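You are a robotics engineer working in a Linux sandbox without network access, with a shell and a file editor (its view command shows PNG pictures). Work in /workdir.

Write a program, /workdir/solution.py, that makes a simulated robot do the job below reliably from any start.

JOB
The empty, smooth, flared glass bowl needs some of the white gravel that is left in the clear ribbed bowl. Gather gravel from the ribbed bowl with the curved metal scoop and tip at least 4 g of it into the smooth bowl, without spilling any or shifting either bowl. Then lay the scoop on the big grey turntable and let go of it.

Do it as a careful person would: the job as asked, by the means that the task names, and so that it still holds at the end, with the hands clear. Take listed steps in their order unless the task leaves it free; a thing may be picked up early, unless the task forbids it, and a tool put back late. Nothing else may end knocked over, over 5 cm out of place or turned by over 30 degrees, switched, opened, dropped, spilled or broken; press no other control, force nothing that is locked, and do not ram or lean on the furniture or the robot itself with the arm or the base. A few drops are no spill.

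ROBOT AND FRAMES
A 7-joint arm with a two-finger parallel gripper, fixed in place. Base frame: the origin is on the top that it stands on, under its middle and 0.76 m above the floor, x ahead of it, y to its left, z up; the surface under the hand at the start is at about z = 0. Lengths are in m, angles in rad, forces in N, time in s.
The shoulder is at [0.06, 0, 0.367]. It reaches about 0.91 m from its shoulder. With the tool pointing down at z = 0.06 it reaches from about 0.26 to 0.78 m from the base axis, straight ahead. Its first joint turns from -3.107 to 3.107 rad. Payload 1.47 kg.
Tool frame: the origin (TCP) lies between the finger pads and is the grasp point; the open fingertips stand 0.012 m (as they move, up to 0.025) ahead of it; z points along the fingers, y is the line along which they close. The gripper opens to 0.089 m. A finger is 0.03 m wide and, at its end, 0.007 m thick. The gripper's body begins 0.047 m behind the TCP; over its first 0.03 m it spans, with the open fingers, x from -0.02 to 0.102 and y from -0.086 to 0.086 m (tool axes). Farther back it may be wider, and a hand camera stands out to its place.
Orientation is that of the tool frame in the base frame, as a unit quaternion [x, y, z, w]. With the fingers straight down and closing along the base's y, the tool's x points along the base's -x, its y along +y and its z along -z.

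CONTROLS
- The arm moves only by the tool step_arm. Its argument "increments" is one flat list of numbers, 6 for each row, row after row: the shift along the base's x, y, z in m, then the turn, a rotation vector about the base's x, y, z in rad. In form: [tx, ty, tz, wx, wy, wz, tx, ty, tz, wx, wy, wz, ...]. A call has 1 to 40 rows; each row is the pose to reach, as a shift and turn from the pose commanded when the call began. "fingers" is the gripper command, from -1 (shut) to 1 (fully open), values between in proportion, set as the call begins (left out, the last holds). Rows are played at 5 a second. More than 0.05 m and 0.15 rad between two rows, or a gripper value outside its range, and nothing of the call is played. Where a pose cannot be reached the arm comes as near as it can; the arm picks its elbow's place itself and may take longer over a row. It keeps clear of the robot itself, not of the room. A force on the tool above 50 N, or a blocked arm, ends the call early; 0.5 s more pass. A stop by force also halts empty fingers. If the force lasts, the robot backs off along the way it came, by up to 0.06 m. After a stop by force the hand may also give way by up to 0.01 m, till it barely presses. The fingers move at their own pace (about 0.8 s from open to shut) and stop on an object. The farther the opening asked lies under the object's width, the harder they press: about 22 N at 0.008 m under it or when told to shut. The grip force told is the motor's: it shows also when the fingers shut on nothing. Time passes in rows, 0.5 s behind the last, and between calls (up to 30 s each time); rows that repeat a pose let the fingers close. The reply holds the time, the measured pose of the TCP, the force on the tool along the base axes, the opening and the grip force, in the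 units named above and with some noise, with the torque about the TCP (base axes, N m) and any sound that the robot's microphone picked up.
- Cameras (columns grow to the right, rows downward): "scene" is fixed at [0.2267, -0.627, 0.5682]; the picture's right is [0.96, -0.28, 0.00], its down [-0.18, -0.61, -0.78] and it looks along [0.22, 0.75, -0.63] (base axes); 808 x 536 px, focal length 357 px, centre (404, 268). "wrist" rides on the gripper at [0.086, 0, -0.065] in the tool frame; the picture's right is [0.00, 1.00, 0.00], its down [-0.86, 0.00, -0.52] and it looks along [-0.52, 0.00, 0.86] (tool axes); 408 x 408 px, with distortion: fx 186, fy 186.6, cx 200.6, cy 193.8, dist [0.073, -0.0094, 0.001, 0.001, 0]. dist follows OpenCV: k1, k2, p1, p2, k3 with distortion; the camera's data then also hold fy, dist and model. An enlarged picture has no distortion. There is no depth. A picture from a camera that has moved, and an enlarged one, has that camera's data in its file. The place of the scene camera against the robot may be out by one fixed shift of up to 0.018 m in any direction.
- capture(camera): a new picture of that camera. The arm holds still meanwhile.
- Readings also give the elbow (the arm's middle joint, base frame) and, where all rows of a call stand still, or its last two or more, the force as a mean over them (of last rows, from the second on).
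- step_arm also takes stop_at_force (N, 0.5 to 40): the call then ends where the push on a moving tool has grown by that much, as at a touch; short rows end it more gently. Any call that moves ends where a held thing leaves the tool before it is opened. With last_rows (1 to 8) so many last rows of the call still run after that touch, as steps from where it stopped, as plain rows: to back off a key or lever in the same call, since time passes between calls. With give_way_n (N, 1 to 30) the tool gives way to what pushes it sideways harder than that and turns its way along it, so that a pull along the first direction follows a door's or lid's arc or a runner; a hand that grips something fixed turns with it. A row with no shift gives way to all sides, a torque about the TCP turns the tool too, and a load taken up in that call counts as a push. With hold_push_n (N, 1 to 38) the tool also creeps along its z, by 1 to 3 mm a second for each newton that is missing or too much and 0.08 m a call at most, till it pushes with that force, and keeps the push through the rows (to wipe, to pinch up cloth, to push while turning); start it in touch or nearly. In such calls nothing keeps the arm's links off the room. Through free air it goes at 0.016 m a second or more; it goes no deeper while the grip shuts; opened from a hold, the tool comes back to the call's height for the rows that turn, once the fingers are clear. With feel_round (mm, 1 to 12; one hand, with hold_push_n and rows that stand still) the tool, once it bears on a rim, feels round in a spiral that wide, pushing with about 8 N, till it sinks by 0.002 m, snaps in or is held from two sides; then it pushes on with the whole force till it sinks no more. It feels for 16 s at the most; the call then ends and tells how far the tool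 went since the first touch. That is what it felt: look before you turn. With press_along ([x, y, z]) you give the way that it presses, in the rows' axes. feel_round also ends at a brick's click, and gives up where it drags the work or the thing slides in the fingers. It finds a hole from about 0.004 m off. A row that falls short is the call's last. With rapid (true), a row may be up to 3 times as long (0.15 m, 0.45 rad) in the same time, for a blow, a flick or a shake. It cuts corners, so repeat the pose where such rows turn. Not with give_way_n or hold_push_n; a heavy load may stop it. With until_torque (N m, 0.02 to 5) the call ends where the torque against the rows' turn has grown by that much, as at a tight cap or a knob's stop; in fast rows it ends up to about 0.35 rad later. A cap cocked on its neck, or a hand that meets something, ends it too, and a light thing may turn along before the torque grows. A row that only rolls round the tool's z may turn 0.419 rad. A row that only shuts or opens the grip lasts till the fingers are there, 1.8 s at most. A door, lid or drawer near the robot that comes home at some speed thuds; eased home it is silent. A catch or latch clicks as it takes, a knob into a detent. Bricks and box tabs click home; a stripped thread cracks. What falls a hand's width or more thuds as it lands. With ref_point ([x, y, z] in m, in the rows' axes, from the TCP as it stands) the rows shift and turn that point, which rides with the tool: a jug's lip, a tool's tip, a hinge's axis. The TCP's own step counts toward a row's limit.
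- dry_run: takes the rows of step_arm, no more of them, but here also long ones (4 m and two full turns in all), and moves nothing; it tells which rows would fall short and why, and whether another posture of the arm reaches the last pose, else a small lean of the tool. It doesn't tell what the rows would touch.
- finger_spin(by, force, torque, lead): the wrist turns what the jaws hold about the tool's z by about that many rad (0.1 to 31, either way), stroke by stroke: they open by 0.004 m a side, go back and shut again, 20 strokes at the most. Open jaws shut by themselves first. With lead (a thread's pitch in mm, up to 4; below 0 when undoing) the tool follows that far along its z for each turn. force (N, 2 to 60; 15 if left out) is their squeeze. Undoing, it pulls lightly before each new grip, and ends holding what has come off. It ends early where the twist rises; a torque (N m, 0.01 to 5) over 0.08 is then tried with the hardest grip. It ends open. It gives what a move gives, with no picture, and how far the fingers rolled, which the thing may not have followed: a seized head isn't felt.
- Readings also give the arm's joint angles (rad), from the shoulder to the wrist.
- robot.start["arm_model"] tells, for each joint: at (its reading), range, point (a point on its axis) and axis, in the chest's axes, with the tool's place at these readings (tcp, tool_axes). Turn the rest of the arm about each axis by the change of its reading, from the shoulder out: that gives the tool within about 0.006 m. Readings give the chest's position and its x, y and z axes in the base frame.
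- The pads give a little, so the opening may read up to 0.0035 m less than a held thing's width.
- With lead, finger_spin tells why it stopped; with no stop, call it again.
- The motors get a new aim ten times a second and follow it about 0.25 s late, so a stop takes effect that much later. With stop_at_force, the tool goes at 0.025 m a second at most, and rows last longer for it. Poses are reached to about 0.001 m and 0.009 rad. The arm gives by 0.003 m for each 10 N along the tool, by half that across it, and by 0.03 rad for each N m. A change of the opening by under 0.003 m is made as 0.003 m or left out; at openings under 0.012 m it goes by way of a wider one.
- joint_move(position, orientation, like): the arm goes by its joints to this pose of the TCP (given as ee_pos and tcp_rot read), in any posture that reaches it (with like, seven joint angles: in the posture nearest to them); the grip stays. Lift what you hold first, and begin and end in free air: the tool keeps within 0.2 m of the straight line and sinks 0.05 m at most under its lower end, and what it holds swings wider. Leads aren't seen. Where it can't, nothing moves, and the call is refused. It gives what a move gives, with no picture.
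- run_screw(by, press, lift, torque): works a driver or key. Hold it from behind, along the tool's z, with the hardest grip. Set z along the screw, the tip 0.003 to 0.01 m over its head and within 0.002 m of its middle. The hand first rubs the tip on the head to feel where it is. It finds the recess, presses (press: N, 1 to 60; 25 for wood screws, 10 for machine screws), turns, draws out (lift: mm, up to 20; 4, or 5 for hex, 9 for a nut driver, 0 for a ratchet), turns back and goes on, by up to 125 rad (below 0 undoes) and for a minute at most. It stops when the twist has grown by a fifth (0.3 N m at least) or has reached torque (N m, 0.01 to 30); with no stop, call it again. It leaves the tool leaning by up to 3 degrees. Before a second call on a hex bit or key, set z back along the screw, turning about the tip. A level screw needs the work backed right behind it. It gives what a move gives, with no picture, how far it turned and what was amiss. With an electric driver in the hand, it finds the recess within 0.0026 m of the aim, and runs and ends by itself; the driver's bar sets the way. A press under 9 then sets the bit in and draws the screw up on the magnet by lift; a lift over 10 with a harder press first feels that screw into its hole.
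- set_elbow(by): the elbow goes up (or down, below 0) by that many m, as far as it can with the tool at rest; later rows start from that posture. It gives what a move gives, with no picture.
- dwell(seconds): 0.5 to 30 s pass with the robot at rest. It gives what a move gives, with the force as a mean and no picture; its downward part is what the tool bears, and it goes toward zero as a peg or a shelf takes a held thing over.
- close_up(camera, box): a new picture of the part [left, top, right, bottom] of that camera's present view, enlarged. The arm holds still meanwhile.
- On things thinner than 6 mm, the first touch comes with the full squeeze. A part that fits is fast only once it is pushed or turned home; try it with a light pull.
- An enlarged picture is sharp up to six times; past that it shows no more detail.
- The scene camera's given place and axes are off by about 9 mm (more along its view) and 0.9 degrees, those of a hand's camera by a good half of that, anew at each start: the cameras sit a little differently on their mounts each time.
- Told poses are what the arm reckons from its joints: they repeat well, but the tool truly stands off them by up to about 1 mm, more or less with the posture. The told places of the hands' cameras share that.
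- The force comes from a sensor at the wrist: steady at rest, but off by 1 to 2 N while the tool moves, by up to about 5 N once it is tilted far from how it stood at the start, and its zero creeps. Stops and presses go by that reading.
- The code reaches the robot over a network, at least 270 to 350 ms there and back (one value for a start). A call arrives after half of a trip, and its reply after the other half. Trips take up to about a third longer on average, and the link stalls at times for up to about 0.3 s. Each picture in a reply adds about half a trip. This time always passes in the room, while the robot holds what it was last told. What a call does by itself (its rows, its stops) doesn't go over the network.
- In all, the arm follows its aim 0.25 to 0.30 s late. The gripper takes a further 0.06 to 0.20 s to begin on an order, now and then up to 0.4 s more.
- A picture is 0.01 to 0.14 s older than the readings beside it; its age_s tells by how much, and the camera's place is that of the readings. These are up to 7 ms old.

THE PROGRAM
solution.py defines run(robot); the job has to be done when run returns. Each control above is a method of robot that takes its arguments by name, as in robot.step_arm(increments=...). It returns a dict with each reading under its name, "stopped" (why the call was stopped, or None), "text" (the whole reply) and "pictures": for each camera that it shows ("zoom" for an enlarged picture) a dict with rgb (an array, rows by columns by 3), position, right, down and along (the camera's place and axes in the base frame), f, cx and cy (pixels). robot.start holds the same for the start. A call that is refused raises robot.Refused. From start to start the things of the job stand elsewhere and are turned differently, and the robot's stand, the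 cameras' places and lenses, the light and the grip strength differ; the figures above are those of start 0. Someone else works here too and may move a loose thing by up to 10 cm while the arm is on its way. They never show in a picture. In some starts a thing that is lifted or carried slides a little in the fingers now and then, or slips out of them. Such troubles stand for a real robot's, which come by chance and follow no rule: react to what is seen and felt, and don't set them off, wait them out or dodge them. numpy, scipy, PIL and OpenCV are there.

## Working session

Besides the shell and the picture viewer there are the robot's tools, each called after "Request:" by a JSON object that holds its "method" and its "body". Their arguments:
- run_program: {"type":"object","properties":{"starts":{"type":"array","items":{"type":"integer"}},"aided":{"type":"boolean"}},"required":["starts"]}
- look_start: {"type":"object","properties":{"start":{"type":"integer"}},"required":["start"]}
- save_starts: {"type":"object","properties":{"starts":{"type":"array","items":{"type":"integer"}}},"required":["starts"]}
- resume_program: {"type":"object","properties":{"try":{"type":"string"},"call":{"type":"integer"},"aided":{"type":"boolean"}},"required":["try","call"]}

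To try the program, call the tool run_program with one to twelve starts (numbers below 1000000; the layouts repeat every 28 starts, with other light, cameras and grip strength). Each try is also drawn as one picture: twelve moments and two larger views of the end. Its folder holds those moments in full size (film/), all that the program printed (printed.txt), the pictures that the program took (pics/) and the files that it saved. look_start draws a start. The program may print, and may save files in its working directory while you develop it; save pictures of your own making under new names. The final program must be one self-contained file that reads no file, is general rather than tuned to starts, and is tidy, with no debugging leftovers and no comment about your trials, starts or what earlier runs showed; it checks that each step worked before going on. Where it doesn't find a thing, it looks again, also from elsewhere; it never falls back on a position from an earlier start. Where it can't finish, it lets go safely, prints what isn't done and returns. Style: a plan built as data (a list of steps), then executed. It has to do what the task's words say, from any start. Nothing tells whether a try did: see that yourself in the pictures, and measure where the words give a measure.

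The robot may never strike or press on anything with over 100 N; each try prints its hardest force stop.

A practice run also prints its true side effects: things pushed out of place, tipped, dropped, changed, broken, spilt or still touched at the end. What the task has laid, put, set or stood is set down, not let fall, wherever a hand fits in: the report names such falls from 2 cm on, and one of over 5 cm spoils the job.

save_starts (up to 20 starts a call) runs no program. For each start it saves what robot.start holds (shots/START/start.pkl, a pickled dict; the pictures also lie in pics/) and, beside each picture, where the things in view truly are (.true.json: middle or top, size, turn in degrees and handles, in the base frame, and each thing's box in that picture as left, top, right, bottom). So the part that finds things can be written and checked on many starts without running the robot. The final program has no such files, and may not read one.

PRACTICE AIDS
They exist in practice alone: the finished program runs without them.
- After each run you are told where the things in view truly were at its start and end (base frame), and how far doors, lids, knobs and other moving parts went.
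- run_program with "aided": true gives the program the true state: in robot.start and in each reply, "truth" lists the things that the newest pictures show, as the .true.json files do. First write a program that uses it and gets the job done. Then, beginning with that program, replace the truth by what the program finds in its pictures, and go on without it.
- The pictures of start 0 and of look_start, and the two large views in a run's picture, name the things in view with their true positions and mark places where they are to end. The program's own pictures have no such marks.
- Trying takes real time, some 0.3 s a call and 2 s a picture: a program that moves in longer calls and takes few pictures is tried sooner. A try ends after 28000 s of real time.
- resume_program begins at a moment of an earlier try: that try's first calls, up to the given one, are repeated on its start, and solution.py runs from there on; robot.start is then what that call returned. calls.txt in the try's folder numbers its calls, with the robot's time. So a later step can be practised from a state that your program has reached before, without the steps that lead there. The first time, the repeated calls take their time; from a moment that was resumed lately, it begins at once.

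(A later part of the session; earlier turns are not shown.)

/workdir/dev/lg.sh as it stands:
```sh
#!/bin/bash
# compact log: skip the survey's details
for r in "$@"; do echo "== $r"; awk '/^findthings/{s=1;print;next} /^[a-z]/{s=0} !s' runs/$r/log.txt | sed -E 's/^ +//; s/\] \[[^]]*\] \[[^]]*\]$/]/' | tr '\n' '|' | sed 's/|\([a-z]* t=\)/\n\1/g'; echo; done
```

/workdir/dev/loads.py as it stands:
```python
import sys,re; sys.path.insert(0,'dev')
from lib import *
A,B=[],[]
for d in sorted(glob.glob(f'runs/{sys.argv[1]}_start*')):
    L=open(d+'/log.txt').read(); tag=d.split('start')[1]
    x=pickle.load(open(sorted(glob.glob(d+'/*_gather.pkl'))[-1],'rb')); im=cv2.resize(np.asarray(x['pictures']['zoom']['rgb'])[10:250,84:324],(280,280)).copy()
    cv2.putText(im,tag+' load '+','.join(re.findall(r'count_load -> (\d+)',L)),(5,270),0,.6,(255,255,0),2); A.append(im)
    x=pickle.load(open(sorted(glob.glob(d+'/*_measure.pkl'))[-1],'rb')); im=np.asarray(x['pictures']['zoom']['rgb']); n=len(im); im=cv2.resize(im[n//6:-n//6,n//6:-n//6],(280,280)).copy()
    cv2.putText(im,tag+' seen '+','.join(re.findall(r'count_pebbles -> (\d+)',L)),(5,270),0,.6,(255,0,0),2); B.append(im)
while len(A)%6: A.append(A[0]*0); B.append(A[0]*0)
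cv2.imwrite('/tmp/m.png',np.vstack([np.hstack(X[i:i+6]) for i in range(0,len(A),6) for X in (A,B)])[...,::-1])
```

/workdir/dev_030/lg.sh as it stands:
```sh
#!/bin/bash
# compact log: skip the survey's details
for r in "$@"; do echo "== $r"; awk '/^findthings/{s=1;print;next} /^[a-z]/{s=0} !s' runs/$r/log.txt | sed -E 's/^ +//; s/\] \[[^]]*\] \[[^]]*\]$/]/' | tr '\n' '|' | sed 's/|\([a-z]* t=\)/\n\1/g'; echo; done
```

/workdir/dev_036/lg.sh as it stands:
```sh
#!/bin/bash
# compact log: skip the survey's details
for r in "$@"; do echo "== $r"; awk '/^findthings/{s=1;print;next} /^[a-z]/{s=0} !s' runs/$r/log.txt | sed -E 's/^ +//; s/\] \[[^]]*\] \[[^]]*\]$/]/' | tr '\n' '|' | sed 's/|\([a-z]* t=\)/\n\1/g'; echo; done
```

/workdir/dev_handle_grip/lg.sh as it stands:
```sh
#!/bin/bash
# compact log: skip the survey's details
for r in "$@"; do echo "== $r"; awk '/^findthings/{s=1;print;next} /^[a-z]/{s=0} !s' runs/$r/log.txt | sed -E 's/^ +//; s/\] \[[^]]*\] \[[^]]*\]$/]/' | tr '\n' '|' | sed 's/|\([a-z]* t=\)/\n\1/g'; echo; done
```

Request:
{"method": "run_program", "body": {"starts": [439,440,441,442,443,444,445,446,447,448,449,450]}}

```text
start 439: the program ran to its end; ended at 131 s after 61 calls; force stops 0; side effects: none; picture: runs/050_start439/film.png
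truly, at the start (base frame, m): metal scoop middle [0.832, -0.036, 0.021], turned 175.0 degrees; ribbed bowl middle [0.331, 0.228, 0.044], turned -15.0 degrees; flared bowl middle [0.618, 0.183, 0.047], turned 101.0 degrees; turntable top [0.842, 0.228, 0.027], turned 0.0 degrees
truly, at the end (base frame, m): metal scoop middle [0.866, 0.227, 0.048], turned 165.0 degrees; ribbed bowl middle [0.331, 0.228, 0.044], turned -15.0 degrees; flared bowl middle [0.618, 0.183, 0.047], turned 101.0 degrees; turntable top [0.842, 0.228, 0.027], turned 0.0 degrees; turntable plate middle [0.842, 0.228, 0.022], turned to -0.2 degrees (shut 0.0, open 360.0); loaded glue stick middle [0.716, 0.482, 0.092], slid to 0.03 (shut 0.0, open 0.1); glue gun middle [0.697, 0.463, 0.031], turned 45.0 degrees; glue gun trigger middle [0.699, 0.465, 0.038], turned to -0.0 degrees (shut 0.0, open 18.0); round wooden plaque middle [1.05, 0.15, 0.006], turned 20.0 degrees; sheet of paper middle [0.64, 0.439, 0.003], its own corners [[0.518, 0.402, 0.016], [0.622, 0.311, 0.001], [0.765, 0.473, 0.001], [0.662, 0.563, 0.018]], 100% lying open; outlet switch middle [1.11, 0.272, 0.039], turned to 14.0 degrees (shut -14.0, open 14.0); glue gun plug middle [1.11, 0.35, 0.041], turned 0.0 degrees; glue gun cord middle [0.927, 0.503, 0.011]
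truly, parts that move: turntable plate turns from 0 (shut) to 360 (open) degrees: 0 at the start, -0.2 to 0 on the way, -0.2 at the end; outlet switch turns from -14 (shut) to 14 (open) degrees: 14 at the start, 14 to 14 on the way, 14 at the end; wire stand turns from 0 (shut) to 60 (open) degrees: -0 at the start, -0 to -0 on the way, -0 at the end; gold can trigger turns from 0 (shut) to 17 (open) degrees: -0 at the start, -0 to -0 on the way, -0 at the end; loaded glue stick slides from 0 (shut) to 100 (open) mm: 30 at the start, 30 to 30 on the way, 30 at the end; glue gun trigger turns from 0 (shut) to 18 (open) degrees: -0 at the start, -0 to -0 on the way, -0 at the end
Could not gather gravel from the ribbed bowl: the scoop has slid in the fingers.
Done: about 9 g of gravel show in the smooth bowl, and the scoop lies on the turntable.

start 440: the program ran to its end; ended at 104 s after 47 calls; force stops 0; side effects: none; picture: runs/050_start440/film.png
truly, at the start (base frame, m): metal scoop middle [0.677, 0.043, 0.021], turned 179.0 degrees; ribbed bowl middle [0.217, 0.332, 0.044], turned 96.0 degrees; flared bowl middle [0.482, 0.242, 0.047], turned 14.0 degrees; turntable top [0.792, 0.228, 0.027], turned 0.0 degrees; turntable plate middle [0.792, 0.228, 0.022], turned to 0.0 degrees (shut 0.0, open 360.0); sheet of paper middle [0.59, 0.439, 0.003], its own corners [[0.468, 0.402, 0.016], [0.572, 0.311, 0.001], [0.715, 0.473, 0.001], [0.612, 0.563, 0.018]], 100% lying open; wire stand middle [0.629, 0.444, 0.015], turned to -0.0 degrees (shut 0.0, open 60.0); loaded glue stick middle [0.666, 0.482, 0.092], slid to 0.03 (shut 0.0, open 0.1); glue gun middle [0.647, 0.463, 0.031], turned 45.0 degrees; glue gun trigger middle [0.649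, 0.465, 0.038], turned to -0.0 degrees (shut 0.0, open 18.0)
truly, at the end (base frame, m): metal scoop middle [0.794, 0.229, 0.047], turned -149.0 degrees; ribbed bowl middle [0.217, 0.332, 0.044], turned 96.0 degrees; flared bowl middle [0.482, 0.242, 0.047], turned 14.0 degrees; turntable top [0.792, 0.228, 0.027], turned 0.0 degrees; turntable plate middle [0.792, 0.228, 0.022], turned to -0.2 degrees (shut 0.0, open 360.0); loaded glue stick middle [0.666, 0.482, 0.092], slid to 0.03 (shut 0.0, open 0.1); glue gun middle [0.647, 0.463, 0.031], turned 45.0 degrees; glue gun trigger middle [0.649, 0.465, 0.038], turned to -0.0 degrees (shut 0.0, open 18.0); round wooden plaque middle [1.0, 0.15, 0.006], turned 20.0 degrees; wire stand middle [0.629, 0.444, 0.015], turned to -0.0 degrees (shut 0.0, open 60.0); outlet switch middle [1.06, 0.272, 0.039], turned to 14.0 degrees (shut -14.0, open 14.0); sheet of paper middle [0.59, 0.439, 0.003], its own corners [[0.468, 0.402, 0.016], [0.572, 0.311, 0.001], [0.715, 0.473, 0.001], [0.612, 0.563, 0.018]], 100% lying open; glue gun plug middle [1.06, 0.35, 0.041], turned 0.0 degrees
truly, parts that move: turntable plate turns from 0 (shut) to 360 (open) degrees: 0 at the start, -0.2 to 0 on the way, -0.2 at the end; wire stand turns from 0 (shut) to 60 (open) degrees: -0 at the start, -0 to -0 on the way, -0 at the end; loaded glue stick slides from 0 (shut) to 100 (open) mm: 30 at the start, 30 to 30 on the way, 30 at the end; glue gun trigger turns from 0 (shut) to 18 (open) degrees: -0 at the start, -0 to -0 on the way, -0 at the end; black can trigger turns from 0 (shut) to 17 (open) degrees: -0 at the start, -0 to -0 on the way, -0 at the end; gold can trigger turns from 0 (shut) to 17 (open) degrees: -0 at the start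, -0 to -0 on the way, -0 at the end; outlet switch turns from -14 (shut) to 14 (open) degrees: 14 at the start, 14 to 14 on the way, 14 at the end
Done: about 12 g of gravel show in the smooth bowl, and the scoop lies on the turntable.

start 441: the program ran to its end; ended at 113 s after 53 calls; force stops 0; side effects: none; picture: runs/050_start441/film.png
truly, at the start (base frame, m): metal scoop middle [0.293, 0.248, 0.021], turned -173.0 degrees; ribbed bowl middle [0.781, 0.422, 0.044], turned -136.0 degrees; flared bowl middle [0.579, 0.229, 0.047], turned -126.0 degrees; turntable top [0.414, 0.021, 0.027], turned -135.0 degrees; loaded glue stick middle [0.683, -0.069, 0.092], slid to 0.03 (shut 0.0, open 0.1); glue gun middle [0.683, -0.042, 0.031], turned -90.0 degrees; turntable plate middle [0.414, 0.021, 0.022], turned to 0.0 degrees (shut 0.0, open 360.0); glue gun trigger middle [0.683, -0.045, 0.038], turned to -0.0 degrees (shut 0.0, open 18.0); wire stand middle [0.683, -0.016, 0.015], turned to -0.0 degrees (shut 0.0, open 60.0); sheet of paper middle [0.706, 0.015, 0.003], its own corners [[0.766, 0.127, 0.016], [0.629, 0.118, 0.001], [0.642, -0.097, 0.001], [0.779, -0.089, 0.018]], 100% lying open; glue gun cord middle [0.549, -0.233, 0.011]; glue gun plug middle [0.311, -0.254, 0.041], turned -135.0 degrees; outlet switch middle [0.256, -0.2, 0.039], turned to 14.0 degrees (shut -14.0, open 14.0); round wooden plaque middle [0.212, -0.071, 0.006], turned -115.0 degrees
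truly, at the end (base frame, m): metal scoop middle [0.422, 0.019, 0.047], turned 90.0 degrees; ribbed bowl middle [0.781, 0.422, 0.044], turned -136.0 degrees; flared bowl middle [0.579, 0.229, 0.047], turned -126.0 degrees; turntable top [0.414, 0.021, 0.027], turned -135.0 degrees; turntable plate middle [0.414, 0.021, 0.022], turned to 0.1 degrees (shut 0.0, open 360.0); loaded glue stick middle [0.683, -0.069, 0.092], slid to 0.03 (shut 0.0, open 0.1); glue gun middle [0.683, -0.042, 0.031], turned -90.0 degrees; glue gun trigger middle [0.683, -0.045, 0.038], turned to -0.0 degrees (shut 0.0, open 18.0); wire stand middle [0.683, -0.016, 0.015], turned to -0.0 degrees (shut 0.0, open 60.0); round wooden plaque middle [0.212, -0.071, 0.006], turned -115.0 degrees; sheet of paper middle [0.706, 0.015, 0.003], its own corners [[0.766, 0.127, 0.016], [0.629, 0.118, 0.001], [0.642, -0.097, 0.001], [0.779, -0.089, 0.018]], 100% lying open; outlet switch middle [0.256, -0.2, 0.039], turned to 14.0 degrees (shut -14.0, open 14.0); glue gun plug middle [0.311, -0.254, 0.041], turned -135.0 degrees; glue gun cord middle [0.549, -0.233, 0.011]
truly, parts that move: loaded glue stick slides from 0 (shut) to 100 (open) mm: 30 at the start, 30 to 30 on the way, 30 at the end; turntable plate turns from 0 (shut) to 360 (open) degrees: 0 at the start, 0 to 0.2 on the way, 0.1 at the end; glue gun trigger turns from 0 (shut) to 18 (open) degrees: -0 at the start, -0 to -0 on the way, -0 at the end; wire stand turns from 0 (shut) to 60 (open) degrees: -0 at the start, -0 to -0 on the way, -0 at the end; outlet switch turns from -14 (shut) to 14 (open) degrees: 14 at the start, 14 to 14 on the way, 14 at the end
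Done: about 13 g of gravel show in the smooth bowl, and the scoop lies on the turntable.

start 442: the program ran to its end; ended at 105 s after 49 calls; force stops 0; side effects: none; picture: runs/050_start442/film.png
truly, at the start (base frame, m): metal scoop middle [0.534, 0.034, 0.021], turned -105.0 degrees; ribbed bowl middle [0.167, 0.369, 0.044], turned -164.0 degrees; flared bowl middle [0.458, 0.265, 0.047], turned 95.0 degrees; turntable top [0.742, 0.278, 0.027], turned 0.0 degrees; turntable plate middle [0.742, 0.278, 0.022], turned to 0.0 degrees (shut 0.0, open 360.0)
truly, at the end (base frame, m): metal scoop middle [0.746, 0.285, 0.047], turned -135.0 degrees; ribbed bowl middle [0.167, 0.369, 0.044], turned -164.0 degrees; flared bowl middle [0.458, 0.265, 0.047], turned 95.0 degrees; turntable top [0.742, 0.278, 0.027], turned -1.0 degrees; turntable plate middle [0.742, 0.278, 0.022], turned to -1.2 degrees (shut 0.0, open 360.0); loaded glue stick middle [0.616, 0.532, 0.092], slid to 0.03 (shut 0.0, open 0.1); glue gun middle [0.597, 0.513, 0.031], turned 45.0 degrees; glue gun trigger middle [0.599, 0.515, 0.038], turned to -0.0 degrees (shut 0.0, open 18.0); round wooden plaque middle [0.95, 0.2, 0.006], turned 20.0 degrees; wire stand middle [0.579, 0.494, 0.015], turned to -0.0 degrees (shut 0.0, open 60.0); outlet switch middle [1.01, 0.322, 0.039], turned to 14.0 degrees (shut -14.0, open 14.0); sheet of paper middle [0.54, 0.489, 0.003], its own corners [[0.418, 0.452, 0.016], [0.522, 0.361, 0.001], [0.665, 0.523, 0.001], [0.562, 0.613, 0.018]], 100% lying open; glue gun plug middle [1.01, 0.4, 0.041], turned 0.0 degrees; glue gun cord middle [0.827, 0.553, 0.011]
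truly, parts that move: turntable plate turns from 0 (shut) to 360 (open) degrees: 0 at the start, -1.2 to 0 on the way, -1.2 at the end; gold can trigger turns from 0 (shut) to 17 (open) degrees: -0 at the start, -0 to -0 on the way, -0 at the end; loaded glue stick slides from 0 (shut) to 100 (open) mm: 30 at the start, 30 to 30 on the way, 30 at the end; glue gun trigger turns from 0 (shut) to 18 (open) degrees: -0 at the start, -0 to -0 on the way, -0 at the end; wire stand turns from 0 (shut) to 60 (open) degrees: -0 at the start, -0 to -0 on the way, -0 at the end; outlet switch turns from -14 (shut) to 14 (open) degrees: 14 at the start, 14 to 14 on the way, 14 at the end
Done: about 14 g of gravel show in the smooth bowl, and the scoop lies on the turntable.

start 443: the program ran to its end; ended at 108 s after 51 calls; force stops 0; side effects: none; picture: runs/050_start443/film.png
truly, at the start (base frame, m): metal scoop middle [0.63, 0.026, 0.021], turned -86.0 degrees; ribbed bowl middle [0.223, 0.365, 0.044], turned -83.0 degrees; flared bowl middle [0.524, 0.308, 0.047], turned 15.0 degrees; turntable top [0.792, 0.278, 0.027], turned 0.0 degrees
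truly, at the end (base frame, m): metal scoop middle [0.795, 0.272, 0.048], turned 179.0 degrees; ribbed bowl middle [0.223, 0.365, 0.044], turned -83.0 degrees; flared bowl middle [0.524, 0.308, 0.047], turned 15.0 degrees; turntable top [0.792, 0.278, 0.027], turned 0.0 degrees; turntable plate middle [0.792, 0.278, 0.022], turned to 0.1 degrees (shut 0.0, open 360.0); loaded glue stick middle [0.666, 0.532, 0.092], slid to 0.03 (shut 0.0, open 0.1); glue gun middle [0.647, 0.513, 0.031], turned 45.0 degrees; glue gun trigger middle [0.649, 0.515, 0.038], turned to -0.0 degrees (shut 0.0, open 18.0); round wooden plaque middle [1.0, 0.2, 0.006], turned 20.0 degrees; sheet of paper middle [0.59, 0.489, 0.003], its own corners [[0.468, 0.452, 0.016], [0.572, 0.361, 0.001], [0.715, 0.523, 0.001], [0.612, 0.613, 0.018]], 100% lying open; outlet switch middle [1.06, 0.322, 0.039], turned to 14.0 degrees (shut -14.0, open 14.0); glue gun plug middle [1.06, 0.4, 0.041], turned 0.0 degrees; glue gun cord middle [0.877, 0.553, 0.011]
truly, parts that move: black can trigger turns from 0 (shut) to 17 (open) degrees: -0 at the start, -0 to -0 on the way, -0 at the end; gold can trigger turns from 0 (shut) to 17 (open) degrees: -0 at the start, -0 to -0 on the way, -0 at the end; loaded glue stick slides from 0 (shut) to 100 (open) mm: 30 at the start, 30 to 30 on the way, 30 at the end; glue gun trigger turns from 0 (shut) to 18 (open) degrees: -0 at the start, -0 to -0 on the way, -0 at the end; wire stand turns from 0 (shut) to 60 (open) degrees: -0 at the start, -0 to -0 on the way, -0 at the end; turntable plate turns from 0 (shut) to 360 (open) degrees: 0 at the start, 0 to 0.2 on the way, 0.1 at the end; outlet switch turns from -14 (shut) to 14 (open) degrees: 14 at the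 start, 14 to 14 on the way, 14 at the end
Done: about 13 g of gravel show in the smooth bowl, and the scoop lies on the turntable.

start 444: the program ran to its end; ended at 102 s after 49 calls; force stops 0; side effects: none; picture: runs/050_start444/film.png
truly, at the start (base frame, m): metal scoop middle [0.265, 0.281, 0.021], turned 21.0 degrees; ribbed bowl middle [0.806, 0.399, 0.044], turned -135.0 degrees; flared bowl middle [0.631, 0.235, 0.047], turned -62.0 degrees; turntable top [0.414, 0.021, 0.027], turned -135.0 degrees; glue gun cord middle [0.549, -0.233, 0.011]; glue gun plug middle [0.311, -0.254, 0.041], turned -135.0 degrees; loaded glue stick middle [0.683, -0.069, 0.092], slid to 0.03 (shut 0.0, open 0.1); outlet switch middle [0.256, -0.2, 0.039], turned to 14.0 degrees (shut -14.0, open 14.0); turntable plate middle [0.414, 0.021, 0.022], turned to 0.0 degrees (shut 0.0, open 360.0); glue gun middle [0.683, -0.042, 0.031], turned -90.0 degrees; desk fan vanes middle [0.325, -0.473, 0.265], turned to 0.0 degrees (shut 0.0, open 180.0); glue gun trigger middle [0.683, -0.045, 0.038], turned to -0.0 degrees (shut 0.0, open 18.0); wire stand middle [0.683, -0.016, 0.015], turned to -0.0 degrees (shut 0.0, open 60.0); desk fan speed dial middle [0.33, -0.445, 0.047], turned to 0.0 degrees (shut 0.0, open 120.0); round wooden plaque middle [0.212, -0.071, 0.006], turned -115.0 degrees; sheet of paper middle [0.706, 0.015, 0.003], its own corners [[0.766, 0.127, 0.016], [0.629, 0.118, 0.001], [0.642, -0.097, 0.001], [0.779, -0.089, 0.018]], 100% lying open
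truly, at the end (base frame, m): metal scoop middle [0.419, 0.027, 0.047], turned 103.0 degrees; ribbed bowl middle [0.806, 0.399, 0.044], turned -135.0 degrees; flared bowl middle [0.631, 0.235, 0.047], turned -62.0 degrees; turntable top [0.414, 0.021, 0.027], turned -135.0 degrees; turntable plate middle [0.414, 0.021, 0.022], turned to -0.2 degrees (shut 0.0, open 360.0); loaded glue stick middle [0.683, -0.069, 0.092], slid to 0.03 (shut 0.0, open 0.1); glue gun middle [0.683, -0.042, 0.031], turned -90.0 degrees; round wooden plaque middle [0.212, -0.071, 0.006], turned -115.0 degrees; glue gun trigger middle [0.683, -0.045, 0.038], turned to -0.0 degrees (shut 0.0, open 18.0); wire stand middle [0.683, -0.016, 0.015], turned to -0.0 degrees (shut 0.0, open 60.0); outlet switch middle [0.256, -0.2, 0.039], turned to 14.0 degrees (shut -14.0, open 14.0); sheet of paper middle [0.706, 0.015, 0.003], its own corners [[0.766, 0.127, 0.016], [0.629, 0.118, 0.001], [0.642, -0.097, 0.001], [0.779, -0.089, 0.018]], 100% lying open; glue gun plug middle [0.311, -0.254, 0.041], turned -135.0 degrees
truly, parts that move: loaded glue stick slides from 0 (shut) to 100 (open) mm: 30 at the start, 30 to 30 on the way, 30 at the end; outlet switch turns from -14 (shut) to 14 (open) degrees: 14 at the start, 14 to 14 on the way, 14 at the end; turntable plate turns from 0 (shut) to 360 (open) degrees: 0 at the start, -0.2 to 0 on the way, -0.2 at the end; desk fan vanes turns from 0 (shut) to 180 (open) degrees: 0 at the start, 0 to 0 on the way, 0 at the end; glue gun trigger turns from 0 (shut) to 18 (open) degrees: -0 at the start, -0 to -0 on the way, -0 at the end; wire stand turns from 0 (shut) to 60 (open) degrees: -0 at the start, -0 to -0 on the way, -0 at the end; desk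 fan speed dial turns from 0 (shut) to 120 (open) degrees: 0 at the start, 0 to 0 on the way, 0 at the end
Done: about 11 g of gravel show in the smooth bowl, and the scoop lies on the turntable.

start 445: the program ran to its end; ended at 106 s after 51 calls; force stops 0; side effects: none; picture: runs/050_start445/film.png
truly, at the start (base frame, m): metal scoop middle [0.475, 0.035, 0.021], turned -167.0 degrees; ribbed bowl middle [0.211, 0.325, 0.044], turned -40.0 degrees; flared bowl middle [0.46, 0.29, 0.047], turned 0.0 degrees; turntable top [0.792, 0.278, 0.027], turned 0.0 degrees
truly, at the end (base frame, m): metal scoop middle [0.795, 0.282, 0.047], turned -134.0 degrees; ribbed bowl middle [0.211, 0.325, 0.044], turned -40.0 degrees; flared bowl middle [0.46, 0.29, 0.047], turned 0.0 degrees; turntable top [0.792, 0.278, 0.027], turned 1.0 degrees; turntable plate middle [0.792, 0.278, 0.022], turned to 1.0 degrees (shut 0.0, open 360.0); loaded glue stick middle [0.666, 0.532, 0.092], slid to 0.03 (shut 0.0, open 0.1); round wooden plaque middle [1.0, 0.2, 0.006], turned 20.0 degrees; glue gun middle [0.647, 0.513, 0.031], turned 45.0 degrees; outlet switch middle [1.06, 0.322, 0.039], turned to 14.0 degrees (shut -14.0, open 14.0); glue gun trigger middle [0.649, 0.515, 0.038], turned to -0.0 degrees (shut 0.0, open 18.0); wire stand middle [0.629, 0.494, 0.015], turned to -0.0 degrees (shut 0.0, open 60.0); glue gun plug middle [1.06, 0.4, 0.041], turned 0.0 degrees; sheet of paper middle [0.59, 0.489, 0.003], its own corners [[0.468, 0.452, 0.016], [0.572, 0.361, 0.001], [0.715, 0.523, 0.001], [0.612, 0.613, 0.018]], 100% lying open
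truly, parts that move: black can trigger turns from 0 (shut) to 17 (open) degrees: -0 at the start, -0 to -0 on the way, -0 at the end; gold can trigger turns from 0 (shut) to 17 (open) degrees: -0 at the start, -0 to -0 on the way, -0 at the end; loaded glue stick slides from 0 (shut) to 100 (open) mm: 30 at the start, 30 to 30 on the way, 30 at the end; wire stand turns from 0 (shut) to 60 (open) degrees: -0 at the start, -0 to -0 on the way, -0 at the end; glue gun trigger turns from 0 (shut) to 18 (open) degrees: -0 at the start, -0 to -0 on the way, -0 at the end; turntable plate turns from 0 (shut) to 360 (open) degrees: 0 at the start, 0 to 2.2 on the way, 1 at the end; outlet switch turns from -14 (shut) to 14 (open) degrees: 14 at the start, 14 to 14 on the way, 14 at the end
Done: about 14 g of gravel show in the smooth bowl, and the scoop lies on the turntable.

start 446: the program ran to its end; ended at 129 s after 60 calls; force stops 0; side effects: none; picture: runs/050_start446/film.png
truly, at the start (base frame, m): metal scoop middle [0.728, -0.078, 0.021], turned -95.0 degrees; ribbed bowl middle [0.287, 0.244, 0.044], turned -172.0 degrees; flared bowl middle [0.56, 0.189, 0.047], turned -75.0 degrees; turntable top [0.842, 0.228, 0.027], turned 0.0 degrees
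truly, at the end (base frame, m): metal scoop middle [0.846, 0.232, 0.047], turned -149.0 degrees; ribbed bowl middle [0.287, 0.244, 0.044], turned -172.0 degrees; flared bowl middle [0.56, 0.189, 0.047], turned -75.0 degrees; turntable top [0.842, 0.228, 0.027], turned 0.0 degrees; turntable plate middle [0.842, 0.228, 0.022], turned to -0.2 degrees (shut 0.0, open 360.0); loaded glue stick middle [0.716, 0.482, 0.092], slid to 0.03 (shut 0.0, open 0.1); glue gun middle [0.697, 0.463, 0.031], turned 45.0 degrees; glue gun trigger middle [0.699, 0.465, 0.038], turned to -0.0 degrees (shut 0.0, open 18.0); round wooden plaque middle [1.05, 0.15, 0.006], turned 20.0 degrees; wire stand middle [0.679, 0.444, 0.015], turned to -0.0 degrees (shut 0.0, open 60.0); outlet switch middle [1.11, 0.272, 0.039], turned to 14.0 degrees (shut -14.0, open 14.0); sheet of paper middle [0.64, 0.439, 0.003], its own corners [[0.518, 0.402, 0.016], [0.622, 0.311, 0.001], [0.765, 0.473, 0.001], [0.662, 0.563, 0.018]], 100% lying open; glue gun plug middle [1.11, 0.35, 0.041], turned 0.0 degrees
truly, parts that move: turntable plate turns from 0 (shut) to 360 (open) degrees: 0 at the start, -0.2 to 0 on the way, -0.2 at the end; wire stand turns from 0 (shut) to 60 (open) degrees: -0 at the start, -0 to -0 on the way, -0 at the end; glue gun trigger turns from 0 (shut) to 18 (open) degrees: -0 at the start, -0 to -0 on the way, -0 at the end; loaded glue stick slides from 0 (shut) to 100 (open) mm: 30 at the start, 30 to 30 on the way, 30 at the end; outlet switch turns from -14 (shut) to 14 (open) degrees: 14 at the start, 14 to 14 on the way, 14 at the end
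Could not lay the scoop on the turntable: the turntable isn't seen where it was.
Done: about 16 g of gravel show in the smooth bowl, and the scoop lies on the turntable.

start 447: the program ran to its end; ended at 106 s after 51 calls; force stops 0; side effects: none; picture: runs/050_start447/film.png
truly, at the start (base frame, m): metal scoop middle [0.518, 0.056, 0.021], turned 121.0 degrees; ribbed bowl middle [0.076, 0.455, 0.044], turned -68.0 degrees; flared bowl middle [0.37, 0.307, 0.047], turned -99.0 degrees; turntable top [0.692, 0.278, 0.027], turned 0.0 degrees; turntable plate middle [0.692, 0.278, 0.022], turned to 0.0 degrees (shut 0.0, open 360.0)
truly, at the end (base frame, m): metal scoop middle [0.688, 0.28, 0.047], turned -90.0 degrees; ribbed bowl middle [0.076, 0.455, 0.044], turned -68.0 degrees; flared bowl middle [0.37, 0.307, 0.047], turned -100.0 degrees; turntable top [0.692, 0.278, 0.027], turned 1.0 degrees; turntable plate middle [0.692, 0.278, 0.022], turned to 0.7 degrees (shut 0.0, open 360.0); round wooden plaque middle [0.9, 0.2, 0.006], turned 20.0 degrees; outlet switch middle [0.96, 0.322, 0.039], turned to 14.0 degrees (shut -14.0, open 14.0); loaded glue stick middle [0.566, 0.532, 0.092], slid to 0.03 (shut 0.0, open 0.1); glue gun plug middle [0.96, 0.4, 0.041], turned 0.0 degrees; glue gun middle [0.547, 0.513, 0.031], turned 45.0 degrees; glue gun trigger middle [0.549, 0.515, 0.038], turned to -0.0 degrees (shut 0.0, open 18.0); wire stand middle [0.529, 0.494, 0.015], turned to -0.0 degrees (shut 0.0, open 60.0)
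truly, parts that move: turntable plate turns from 0 (shut) to 360 (open) degrees: 0 at the start, 0 to 0.7 on the way, 0.7 at the end; gold can trigger turns from 0 (shut) to 17 (open) degrees: -0 at the start, -0 to -0 on the way, -0 at the end; loaded glue stick slides from 0 (shut) to 100 (open) mm: 30 at the start, 30 to 30 on the way, 30 at the end; wire stand turns from 0 (shut) to 60 (open) degrees: -0 at the start, -0 to -0 on the way, -0 at the end; black can trigger turns from 0 (shut) to 17 (open) degrees: -0 at the start, -0 to -0 on the way, -0 at the end; glue gun trigger turns from 0 (shut) to 18 (open) degrees: -0 at the start, -0 to -0 on the way, -0 at the end; outlet switch turns from -14 (shut) to 14 (open) degrees: 14 at the start, 14 to 14 on the way, 14 at the end
Done: about 16 g of gravel show in the smooth bowl, and the scoop lies on the turntable.

start 448: the program ran to its end; ended at 91 s after 45 calls; force stops 0; side effects: none; picture: runs/050_start448/film.png
truly, at the start (base frame, m): metal scoop middle [0.796, -0.006, 0.021], turned -162.0 degrees; ribbed bowl middle [0.325, 0.26, 0.044], turned 5.0 degrees; flared bowl middle [0.597, 0.283, 0.047], turned 32.0 degrees; turntable top [0.842, 0.278, 0.027], turned 0.0 degrees
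truly, at the end (base frame, m): metal scoop middle [0.838, 0.286, 0.047], turned -151.0 degrees; ribbed bowl middle [0.325, 0.26, 0.044], turned 6.0 degrees; flared bowl middle [0.597, 0.283, 0.047], turned 32.0 degrees; turntable top [0.842, 0.278, 0.027], turned -1.0 degrees; turntable plate middle [0.842, 0.278, 0.022], turned to -0.6 degrees (shut 0.0, open 360.0); loaded glue stick middle [0.716, 0.532, 0.092], slid to 0.03 (shut 0.0, open 0.1); glue gun middle [0.697, 0.513, 0.031], turned 45.0 degrees; glue gun trigger middle [0.699, 0.515, 0.038], turned to -0.0 degrees (shut 0.0, open 18.0); wire stand middle [0.679, 0.494, 0.015], turned to -0.0 degrees (shut 0.0, open 60.0); round wooden plaque middle [1.05, 0.2, 0.006], turned 20.0 degrees; sheet of paper middle [0.64, 0.489, 0.003], its own corners [[0.518, 0.452, 0.016], [0.622, 0.361, 0.001], [0.765, 0.523, 0.001], [0.662, 0.613, 0.018]], 100% lying open; outlet switch middle [1.11, 0.322, 0.039], turned to 14.0 degrees (shut -14.0, open 14.0); glue gun plug middle [1.11, 0.4, 0.041], turned 0.0 degrees
truly, parts that move: turntable plate turns from 0 (shut) to 360 (open) degrees: 0 at the start, -0.6 to 0 on the way, -0.6 at the end; loaded glue stick slides from 0 (shut) to 100 (open) mm: 30 at the start, 30 to 30 on the way, 30 at the end; outlet switch turns from -14 (shut) to 14 (open) degrees: 14 at the start, 14 to 14 on the way, 14 at the end; wire stand turns from 0 (shut) to 60 (open) degrees: -0 at the start, -0 to -0 on the way, -0 at the end; glue gun trigger turns from 0 (shut) to 18 (open) degrees: -0 at the start, -0 to -0 on the way, -0 at the end
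Done: about 15 g of gravel show in the smooth bowl, and the scoop lies on the turntable.

start 449: the program ran to its end; ended at 114 s after 54 calls; force stops 0; side effects: none; picture: runs/050_start449/film.png
truly, at the start (base frame, m): metal scoop middle [0.492, -0.02, 0.021], turned 8.0 degrees; ribbed bowl middle [0.083, 0.37, 0.044], turned 101.0 degrees; flared bowl middle [0.399, 0.251, 0.047], turned -65.0 degrees; turntable top [0.742, 0.278, 0.027], turned 0.0 degrees; turntable plate middle [0.742, 0.278, 0.022], turned to 0.0 degrees (shut 0.0, open 360.0)
truly, at the end (base frame, m): metal scoop middle [0.742, 0.278, 0.047], turned -120.0 degrees; ribbed bowl middle [0.083, 0.37, 0.044], turned 101.0 degrees; flared bowl middle [0.399, 0.251, 0.047], turned -65.0 degrees; turntable top [0.742, 0.278, 0.027], turned 1.0 degrees; turntable plate middle [0.742, 0.278, 0.022], turned to 0.6 degrees (shut 0.0, open 360.0); loaded glue stick middle [0.616, 0.532, 0.092], slid to 0.03 (shut 0.0, open 0.1); round wooden plaque middle [0.95, 0.2, 0.006], turned 20.0 degrees; glue gun middle [0.597, 0.513, 0.031], turned 45.0 degrees; outlet switch middle [1.01, 0.322, 0.039], turned to 14.0 degrees (shut -14.0, open 14.0); glue gun trigger middle [0.599, 0.515, 0.038], turned to -0.0 degrees (shut 0.0, open 18.0); wire stand middle [0.579, 0.494, 0.015], turned to -0.0 degrees (shut 0.0, open 60.0); glue gun plug middle [1.01, 0.4, 0.041], turned 0.0 degrees
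truly, parts that move: turntable plate turns from 0 (shut) to 360 (open) degrees: 0 at the start, 0 to 0.6 on the way, 0.6 at the end; gold can trigger turns from 0 (shut) to 17 (open) degrees: -0 at the start, -0 to -0 on the way, -0 at the end; loaded glue stick slides from 0 (shut) to 100 (open) mm: 30 at the start, 30 to 30 on the way, 30 at the end; wire stand turns from 0 (shut) to 60 (open) degrees: -0 at the start, -0 to -0 on the way, -0 at the end; outlet switch turns from -14 (shut) to 14 (open) degrees: 14 at the start, 14 to 14 on the way, 14 at the end; glue gun trigger turns from 0 (shut) to 18 (open) degrees: -0 at the start, -0 to -0 on the way, -0 at the end
Done: about 13 g of gravel show in the smooth bowl, and the scoop lies on the turntable.

start 450: the program ran to its end; ended at 107 s after 49 calls; force stops 0; side effects: none; picture: runs/050_start450/film.png
truly, at the start (base frame, m): metal scoop middle [0.599, -0.046, 0.021], turned -145.0 degrees; ribbed bowl middle [0.206, 0.344, 0.044], turned -73.0 degrees; flared bowl middle [0.488, 0.197, 0.047], turned -130.0 degrees; turntable top [0.742, 0.228, 0.027], turned 0.0 degrees
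truly, at the end (base frame, m): metal scoop middle [0.739, 0.231, 0.047], turned -135.0 degrees; ribbed bowl middle [0.206, 0.344, 0.044], turned -73.0 degrees; flared bowl middle [0.488, 0.197, 0.047], turned -130.0 degrees; turntable top [0.742, 0.228, 0.027], turned 3.0 degrees; turntable plate middle [0.742, 0.228, 0.022], turned to 2.6 degrees (shut 0.0, open 360.0); loaded glue stick middle [0.616, 0.482, 0.092], slid to 0.03 (shut 0.0, open 0.1); round wooden plaque middle [0.95, 0.15, 0.006], turned 20.0 degrees; glue gun middle [0.597, 0.463, 0.031], turned 45.0 degrees; glue gun trigger middle [0.599, 0.465, 0.038], turned to -0.0 degrees (shut 0.0, open 18.0); outlet switch middle [1.01, 0.272, 0.039], turned to 14.0 degrees (shut -14.0, open 14.0); wire stand middle [0.579, 0.444, 0.015], turned to -0.0 degrees (shut 0.0, open 60.0); glue gun plug middle [1.01, 0.35, 0.041], turned 0.0 degrees; sheet of paper middle [0.54, 0.439, 0.003], its own corners [[0.418, 0.402, 0.016], [0.522, 0.311, 0.001], [0.665, 0.473, 0.001], [0.562, 0.563, 0.018]], 100% lying open
truly, parts that move: gold can trigger turns from 0 (shut) to 17 (open) degrees: -0 at the start, -0 to -0 on the way, -0 at the end; loaded glue stick slides from 0 (shut) to 100 (open) mm: 30 at the start, 30 to 30 on the way, 30 at the end; glue gun trigger turns from 0 (shut) to 18 (open) degrees: -0 at the start, -0 to -0 on the way, -0 at the end; wire stand turns from 0 (shut) to 60 (open) degrees: -0 at the start, -0 to -0 on the way, -0 at the end; turntable plate turns from 0 (shut) to 360 (open) degrees: 0 at the start, 0 to 2.6 on the way, 2.6 at the end; outlet switch turns from -14 (shut) to 14 (open) degrees: 14 at the start, 14 to 14 on the way, 14 at the end
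Done: about 8 g of gravel show in the smooth bowl, and the scoop lies on the turntable.
```

```bash
cd /workdir; bash dev/lg.sh 050_start439 050_start446 | cut -c1-520; python3 dev/loads.py 050
```

```text
== 050_start439
findthings t=0.0
presentscoop t=10.3
takescoop t=10.3|route ease 0.59 [[355.0, 0.0, 9.0], [460.0, -4.0, 0.0], [460.0, 66.0, 0.0]]|#7 scoop r0.13 [[ 0.834 -0.037  6.193 -0.159] a0.85 v0.89] [[0.805 0.006 2.939 0.38 ] a0.74 v0.54] [[ 0.844  0.001  5.995 -0.524] a0.65 v0.86]|#8 scoop r0.13 [[ 0.834 -0.037  6.201 -0.111] a0.88 v0.85] [[ 0.795  0.001  3.018 -0.466] a0.70 v0.50] [[ 0.863  0.009  5.6   -0.538] a0.60 v0.58]|close [] 0.0739|#9 slide [-2.3 -0.6 -3.1  0.6 -1.3] a0.89 gap 0.0739
bringscoop t=35.3|route ease 0.75 [[101.0, -4.0, 0.0], [101.0, 66.0, 0.0], [61.0, -18.0, 0.0], [66.0, 33.0, 23.0]]|#10 slide [18.2 -0.2 -3.5  0.2  0.2] a0.89 gap 0.0729|#10 ribbed r0.13 [[0.33  0.227] a0.89 v0.48 gnan] [[0.296 0.166] a0.38 v0.44 gnan] [[0.437 0.145] a0.35 v0.36 gnan]
gather t=39.8|Could not gather gravel from the ribbed bowl: the scoop has slid in the fingers.
putback t=42.0|route ease 1.08 [[355.0, 0.0, 0.0]]|stop: row 6: the force on the tool changed by [0.3, 0.1, 1.0] z 0.0317 scoopz 0 t 55.8
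presentscoop t=59.9
takescoop t=59.9|route ease 0.66 [[355.0, 0.0, 9.0], [460.0, -4.0, 0.0], [460.0, 66.0, 0.0]]|#11 scoop r0.13 [[ 0.85  -0.032  6.196 -0.128] a0.82 v0.97] [[0.815 0.004 3.024 0.163] a0.71 v0.56] [[ 0.858  0.004  6.055 -0.547] a0.60 v0.96]|#12 scoop r0.13 [[ 0.85  -0.032  6.207 -0.152] a0.87 v0.85] [[ 0.819  0.006  3.001 -0.098] a0.63 v0.48] [[ 0.803 -0.066  3.112  0.597] a0.58 v0.54]|close [] 0.0739|#13 slide [-2.  -0.6 -3.   0.2 -0.9] a0.88 gap 0.0739
bringscoop t=75.8|route ease 0.76 [[101.0, -4.0, 0.0], [101.0, 66.0, 0.0], [61.0, -18.0, 0.0], [66.0, 33.0, 23.0]]|#14 slide [-2.  -0.5 -3.  -0.1  0.1] a0.85 gap 0.0739|#14 ribbed r0.13 [[0.331 0.229] a0.87 v0.75 gnan] [[0.257 0.138] a0.29 v0.44 gnan] [[0.437 0.143] a0.28 v0.36 gnan]
gather t=80.6|route ease 0.74 [[111.0, -4.0, 0.0], [111.0, 66.0, 0.0], [71.0, -18.0, 0.0], [75.0, 33.0, 23.0]]|#15 slide [-2.8  0.2 -0.7 -1.   0.5] a0.74 gap 0.0739|count_load -> 9
tip t=95.1|route ease 0.68 [[50.0, -18.0, 0.0], [55.0, 33.0, 23.0]]|#16 slide [ 5.9 -0.2 -0.2 -0.2 -0.1] a0.90 gap 0.0736|#16 smooth r0.13 [[0.619 0.187] a0.85 v0.54] [[0.621 0.066] a0.31 v0.15] [[0.642 0.093] a0.29 v0.41]|#17 slide [ 6.1 -0.5  0.5  0.4 -4.1] a0.82 gap 0.0736|count_load -> 0
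layscoop t=109.6|route ease 0.38 [[-15.0, 0.0, 0.0]]|#18 slide [24.  -0.1 -1.9  1.  -0.6] a0.88 gap 0.0719|#18 turnta r0.13 [[0.846 0.228] a0.70 v0.40 gnan] [[0.88 0.24] a0.38 v0.50 gnan] [[0.818 0.274] a0.37 v0.21 gnan]|stop: row 6: the force on the tool changed by [-0.1, 0.6, 0.5] z 0.0575 scoopz 0 t 119.6
measure t=123.9|#19 smooth r0.13 [[0.621 0.18 ] a0.94 v1.00] [[0.645 0.303] a0.18 v0.83] [[0.59  0.238] a0.18 v1.00]|count_pebbles -> 11
checkscoop t=125.7|#21 scoop r0.13 [[0.869 0.221 5.993 0.472] a0.81 v1.00] [[ 0.951  0.205  3.216 -0.61 ] a0.59 v1.00] [[ 0.879  0.258  5.904 -0.376] a0.52 v1.00]|Done: about 9 g of gravel show in the smooth bowl, and the scoop lies on the turntable.
end t= 130.8|
== 050_start446
findthings t=0.0
presentscoop t=8.2|#7 scoop r0.13 [[ 0.731 -0.075  1.47  -0.133] a0.83 v1.00] [[ 0.707 -0.157  3.06  -0.249] a0.64 v0.69] [[ 0.738 -0.156  6.181  0.205] a0.63 v0.80]|#8 scoop r0.13 [[ 0.73  -0.075  1.46  -0.148] a0.82 v1.00] [[ 0.708 -0.146  3.068 -0.157] a0.76 v0.57] [[ 0.75   0.027  4.649 -0.574] a0.63 v0.51]|close [0] 0.0735
takescoop t=39.1|route ease 1.01 [[65.0, 0.0, 9.0], [140.0, -4.0, 0.0], [140.0, 55.0, 0.0]]|#9 scoop r0.13 [[ 0.709 -0.047  1.123 -0.18 ] a0.89 v0.96] [[ 0.727 -0.1    4.375  0.443] a0.54 v0.61] [[ 0.652 -0.163  4.283 -0.524] a0.45 v0.29]|#10 scoop r0.13 [[ 0.709 -0.047  1.125 -0.229] a0.85 v0.87] [[ 0.724 -0.101  4.314  0.433] a0.63 v0.56] [[ 0.664 -0.136  4.242  0.101] a0.24 v0.26]|close [] 0.0745|#11 slide [-2.3 -0.5 -1.9 -0.4 -1.2] a0.88 gap 0.0745
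bringscoop t=57.4|route ease 1.00 [[169.0, -4.0, 0.0], [169.0, 55.0, 0.0], [69.0, -18.0, 0.0], [64.0, 20.0, -35.0]]|#12 slide [ 7.6 -0.1 -5.8 -1.2  0.4] a0.79 gap 0.0735|#12 ribbed r0.13 [[0.287 0.247] a0.87 v0.51 gnan] [[0.32  0.111] a0.46 v0.24 g0.001] [[0.31  0.352] a0.24 v0.58 g0.012]
gather t=61.8|route ease 0.91 [[168.0, -4.0, 0.0], [168.0, 66.0, 0.0], [68.0, -18.0, 0.0], [64.0, 20.0, -35.0]]|#13 slide [ 4.9 -0.7  1.9 -1.   0. ] a0.73 gap 0.074|count_load -> 12
tip t=76.4|route ease 1.00 [[68.0, -18.0, 0.0], [64.0, 20.0, -35.0]]|#14 slide [ 5.2 -0.6  2.6 -0.8  0.4] a0.83 gap 0.074|#14 smooth r0.13 [[0.562 0.19 ] a0.60 v0.38] [[0.46  0.181] a0.23 v0.15] [[0.559 0.156] a0.13 v0.38]|#15 slide [11.3 -0.6  2.3 -0.9 -0.8] a0.88 gap 0.0735|count_load -> 0
layscoop t=92.0|route ease 0.68 [[30.0, 0.0, 0.0]]|#16 slide [11.1 -0.1  2.1 -1.3 -0.5] a0.87 gap 0.0735|#16 turnta r0.13 [[0.853 0.144] a0.35 v0.25 gnan] [[0.871 0.24 ] a0.29 v0.65 gnan] [[0.82  0.271] a0.25 v0.28 gnan]|Could not lay the scoop on the turntable: the turntable isn't seen where it was.
findthings t=100.6
layscoop t=106.1|route ease 0.69 [[30.0, 0.0, 0.0]]|#19 slide [18.2 -0.3  2.  -0.7 -0.4] a0.84 gap 0.0727|#19 turnta r0.13 [[0.844 0.231] a0.43 v0.44 gnan] [[0.875 0.243] a0.27 v0.63 gnan] [[0.821 0.278] a0.23 v0.26 g0.007]|stop: row 6: the force on the tool changed by [0.3, 0.0, -0.2] z 0.0568 scoopz 0 t 115.9
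measure t=119.9|#20 smooth r0.13 [[0.563 0.192] a0.93 v1.00] [[0.593 0.307] a0.22 v1.00] [[0.523 0.232] a0.20 v1.00]|count_pebbles -> 19
checkscoop t=123.3|#22 scoop r0.13 [[0.849 0.229 0.469 0.576] a0.71 v1.00] [[0.909 0.299 3.642 0.611] a0.52 v1.00] [[ 0.935  0.278  3.681 -0.61 ] a0.43 v1.00]|Done: about 16 g of gravel show in the smooth bowl, and the scoop lies on the turntable.
end t= 128.6|
```

View /tmp/m.png

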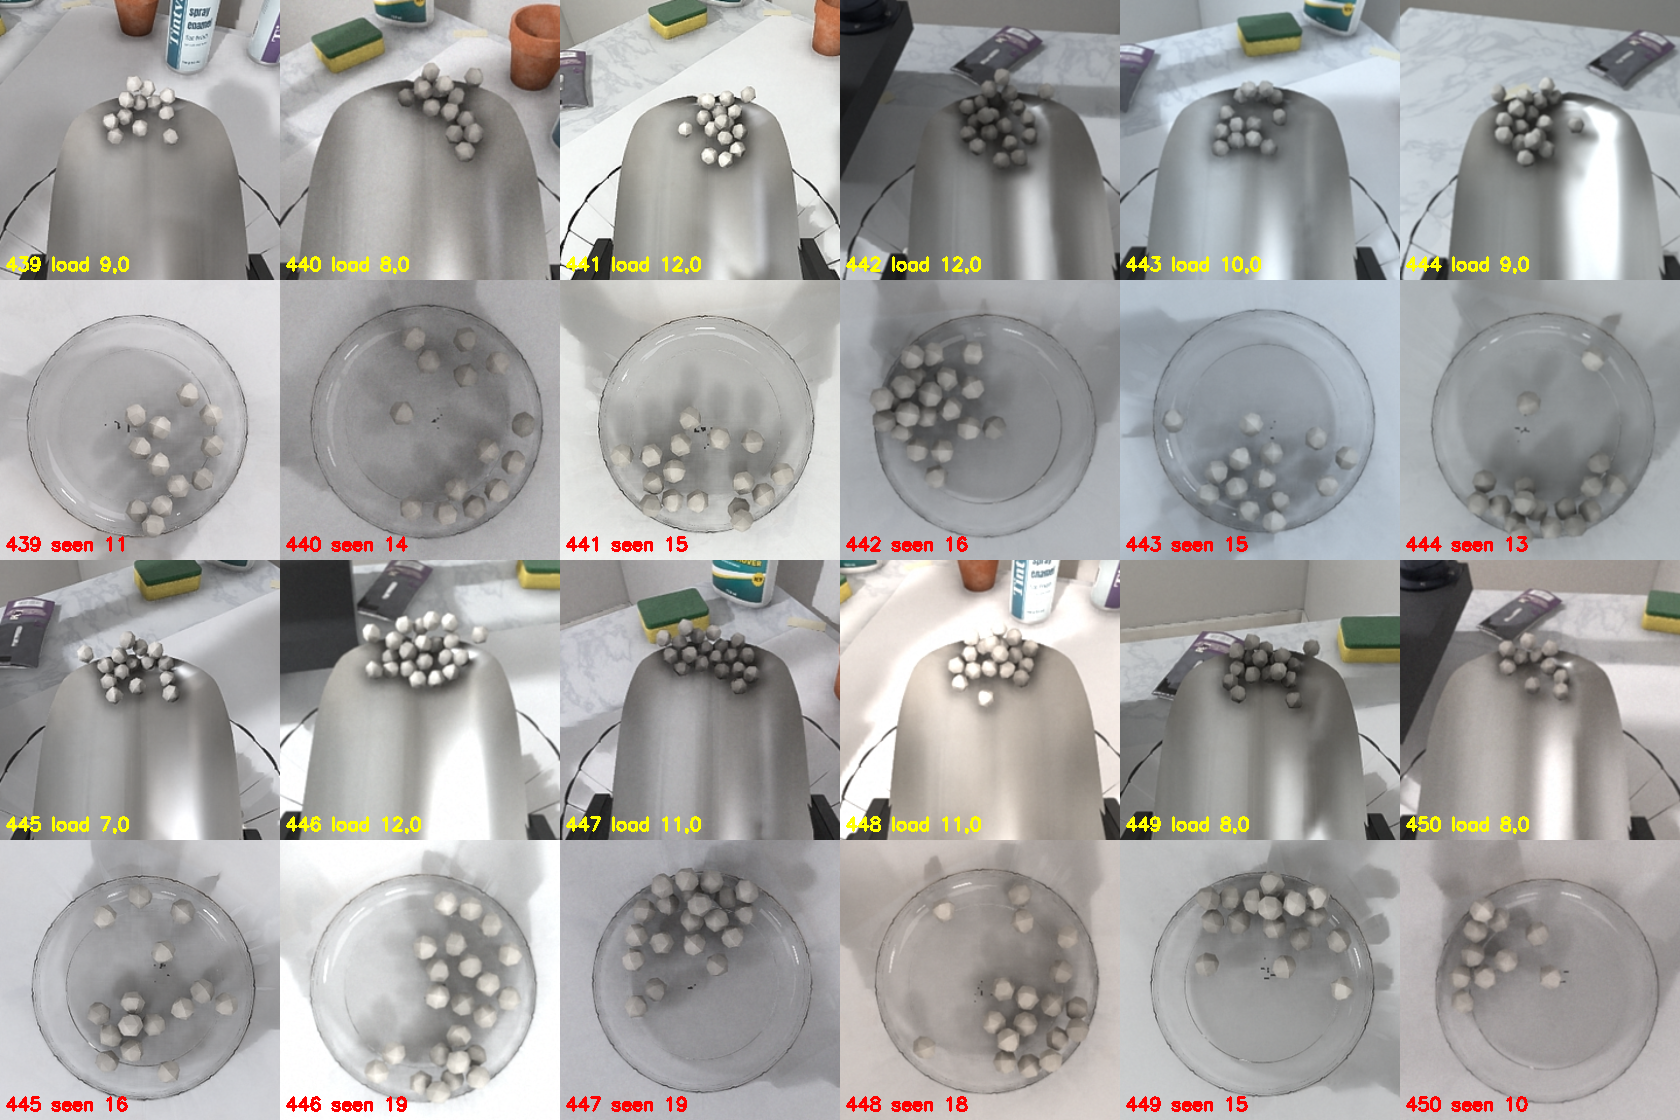

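```bash
cd /workdir; cat dev/x_back.py; ls -d runs/045* runs/047* runs/043* ; for d in runs/045* runs/047*; do echo $d; ls $d | head -40 | tr '\n' ' '; cat $d/printed.txt | head -20; done
```

```text
def run(robot):
    R={'r':robot.start}; ims=[]
    def tool(): return pose(Rotation.from_quat(R['r']['tcp_rot']).as_matrix(),R['r']['ee_pos'])
    def go(aims,**o):
        now=tool(); rows=[np.r_[a[:3,3]-now[:3,3],Rotation.from_matrix(a[:3,:3]@now[:3,:3].T).as_rotvec()] for a in aims]
        R['r']=robot.step_arm(increments=np.ravel(rows).tolist(),**o); print(R['r']['time_s'],R['r']['stopped'],R['r']['finger_gap'],np.round(R['r']['joint angles'],2))
    def shot(tag):
        im=np.asarray(robot.close_up(camera='wrist',box=BLADE_BOX)['pictures']['zoom']['rgb'])[10:330,64:344].copy(); cv2.putText(im,tag,(5,310),0,.7,(255,255,0),2); ims.append(im)
    k0=pose_key(tool()@np.linalg.inv(WORKING_GRIP)); shot('0'); k=k0
    for t in (15,25,35,45):
        n=np.r_[k0[:2],.16+.002*t,k0[3],-rad(t),0]; go(key_steps([k,n],WORKING_GRIP,BRISK)); k=n; shot(str(t))
    a=np.r_[k[:2]+.02*heading(k[3]),k[2]+.015,k[3:]]
    go([key_pose(x)@WORKING_GRIP for x in (a,k,a,k,k)]); shot('shake')
    cv2.imwrite('back.png',np.hstack(ims)[...,::-1])
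runs/043_start123
runs/043_start133
runs/043_start14
runs/043_start142
runs/043_start185
runs/043_start213
runs/043_start311
runs/043_start332
runs/043_start350
runs/043_start353
runs/045_start408
runs/045_start408
back.png calls.txt film film.png pics printed.txt solution.py 66.6 None 0.0742 [ 1.4   0.11 -0.7   2.66  1.15  1.29 -2.78]
68.4 None 0.0742 [ 1.3   0.31 -0.68  2.6   1.22  1.54 -2.92]
70.2 None 0.0742 [ 1.2   0.48 -0.6   2.52  1.25  1.75 -3.03]
72.0 None 0.0742 [ 0.73  0.56 -0.15  2.47  1.19  1.73 -3.06]
74.3 None 0.0742 [ 0.72  0.56 -0.14  2.47  1.19  1.72 -3.06]
runs/047*ls: cannot access 'runs/047*': No such file or directory
ls: cannot access 'runs/047*': No such file or directory
cat: 'runs/047*/printed.txt': No such file or directory
```

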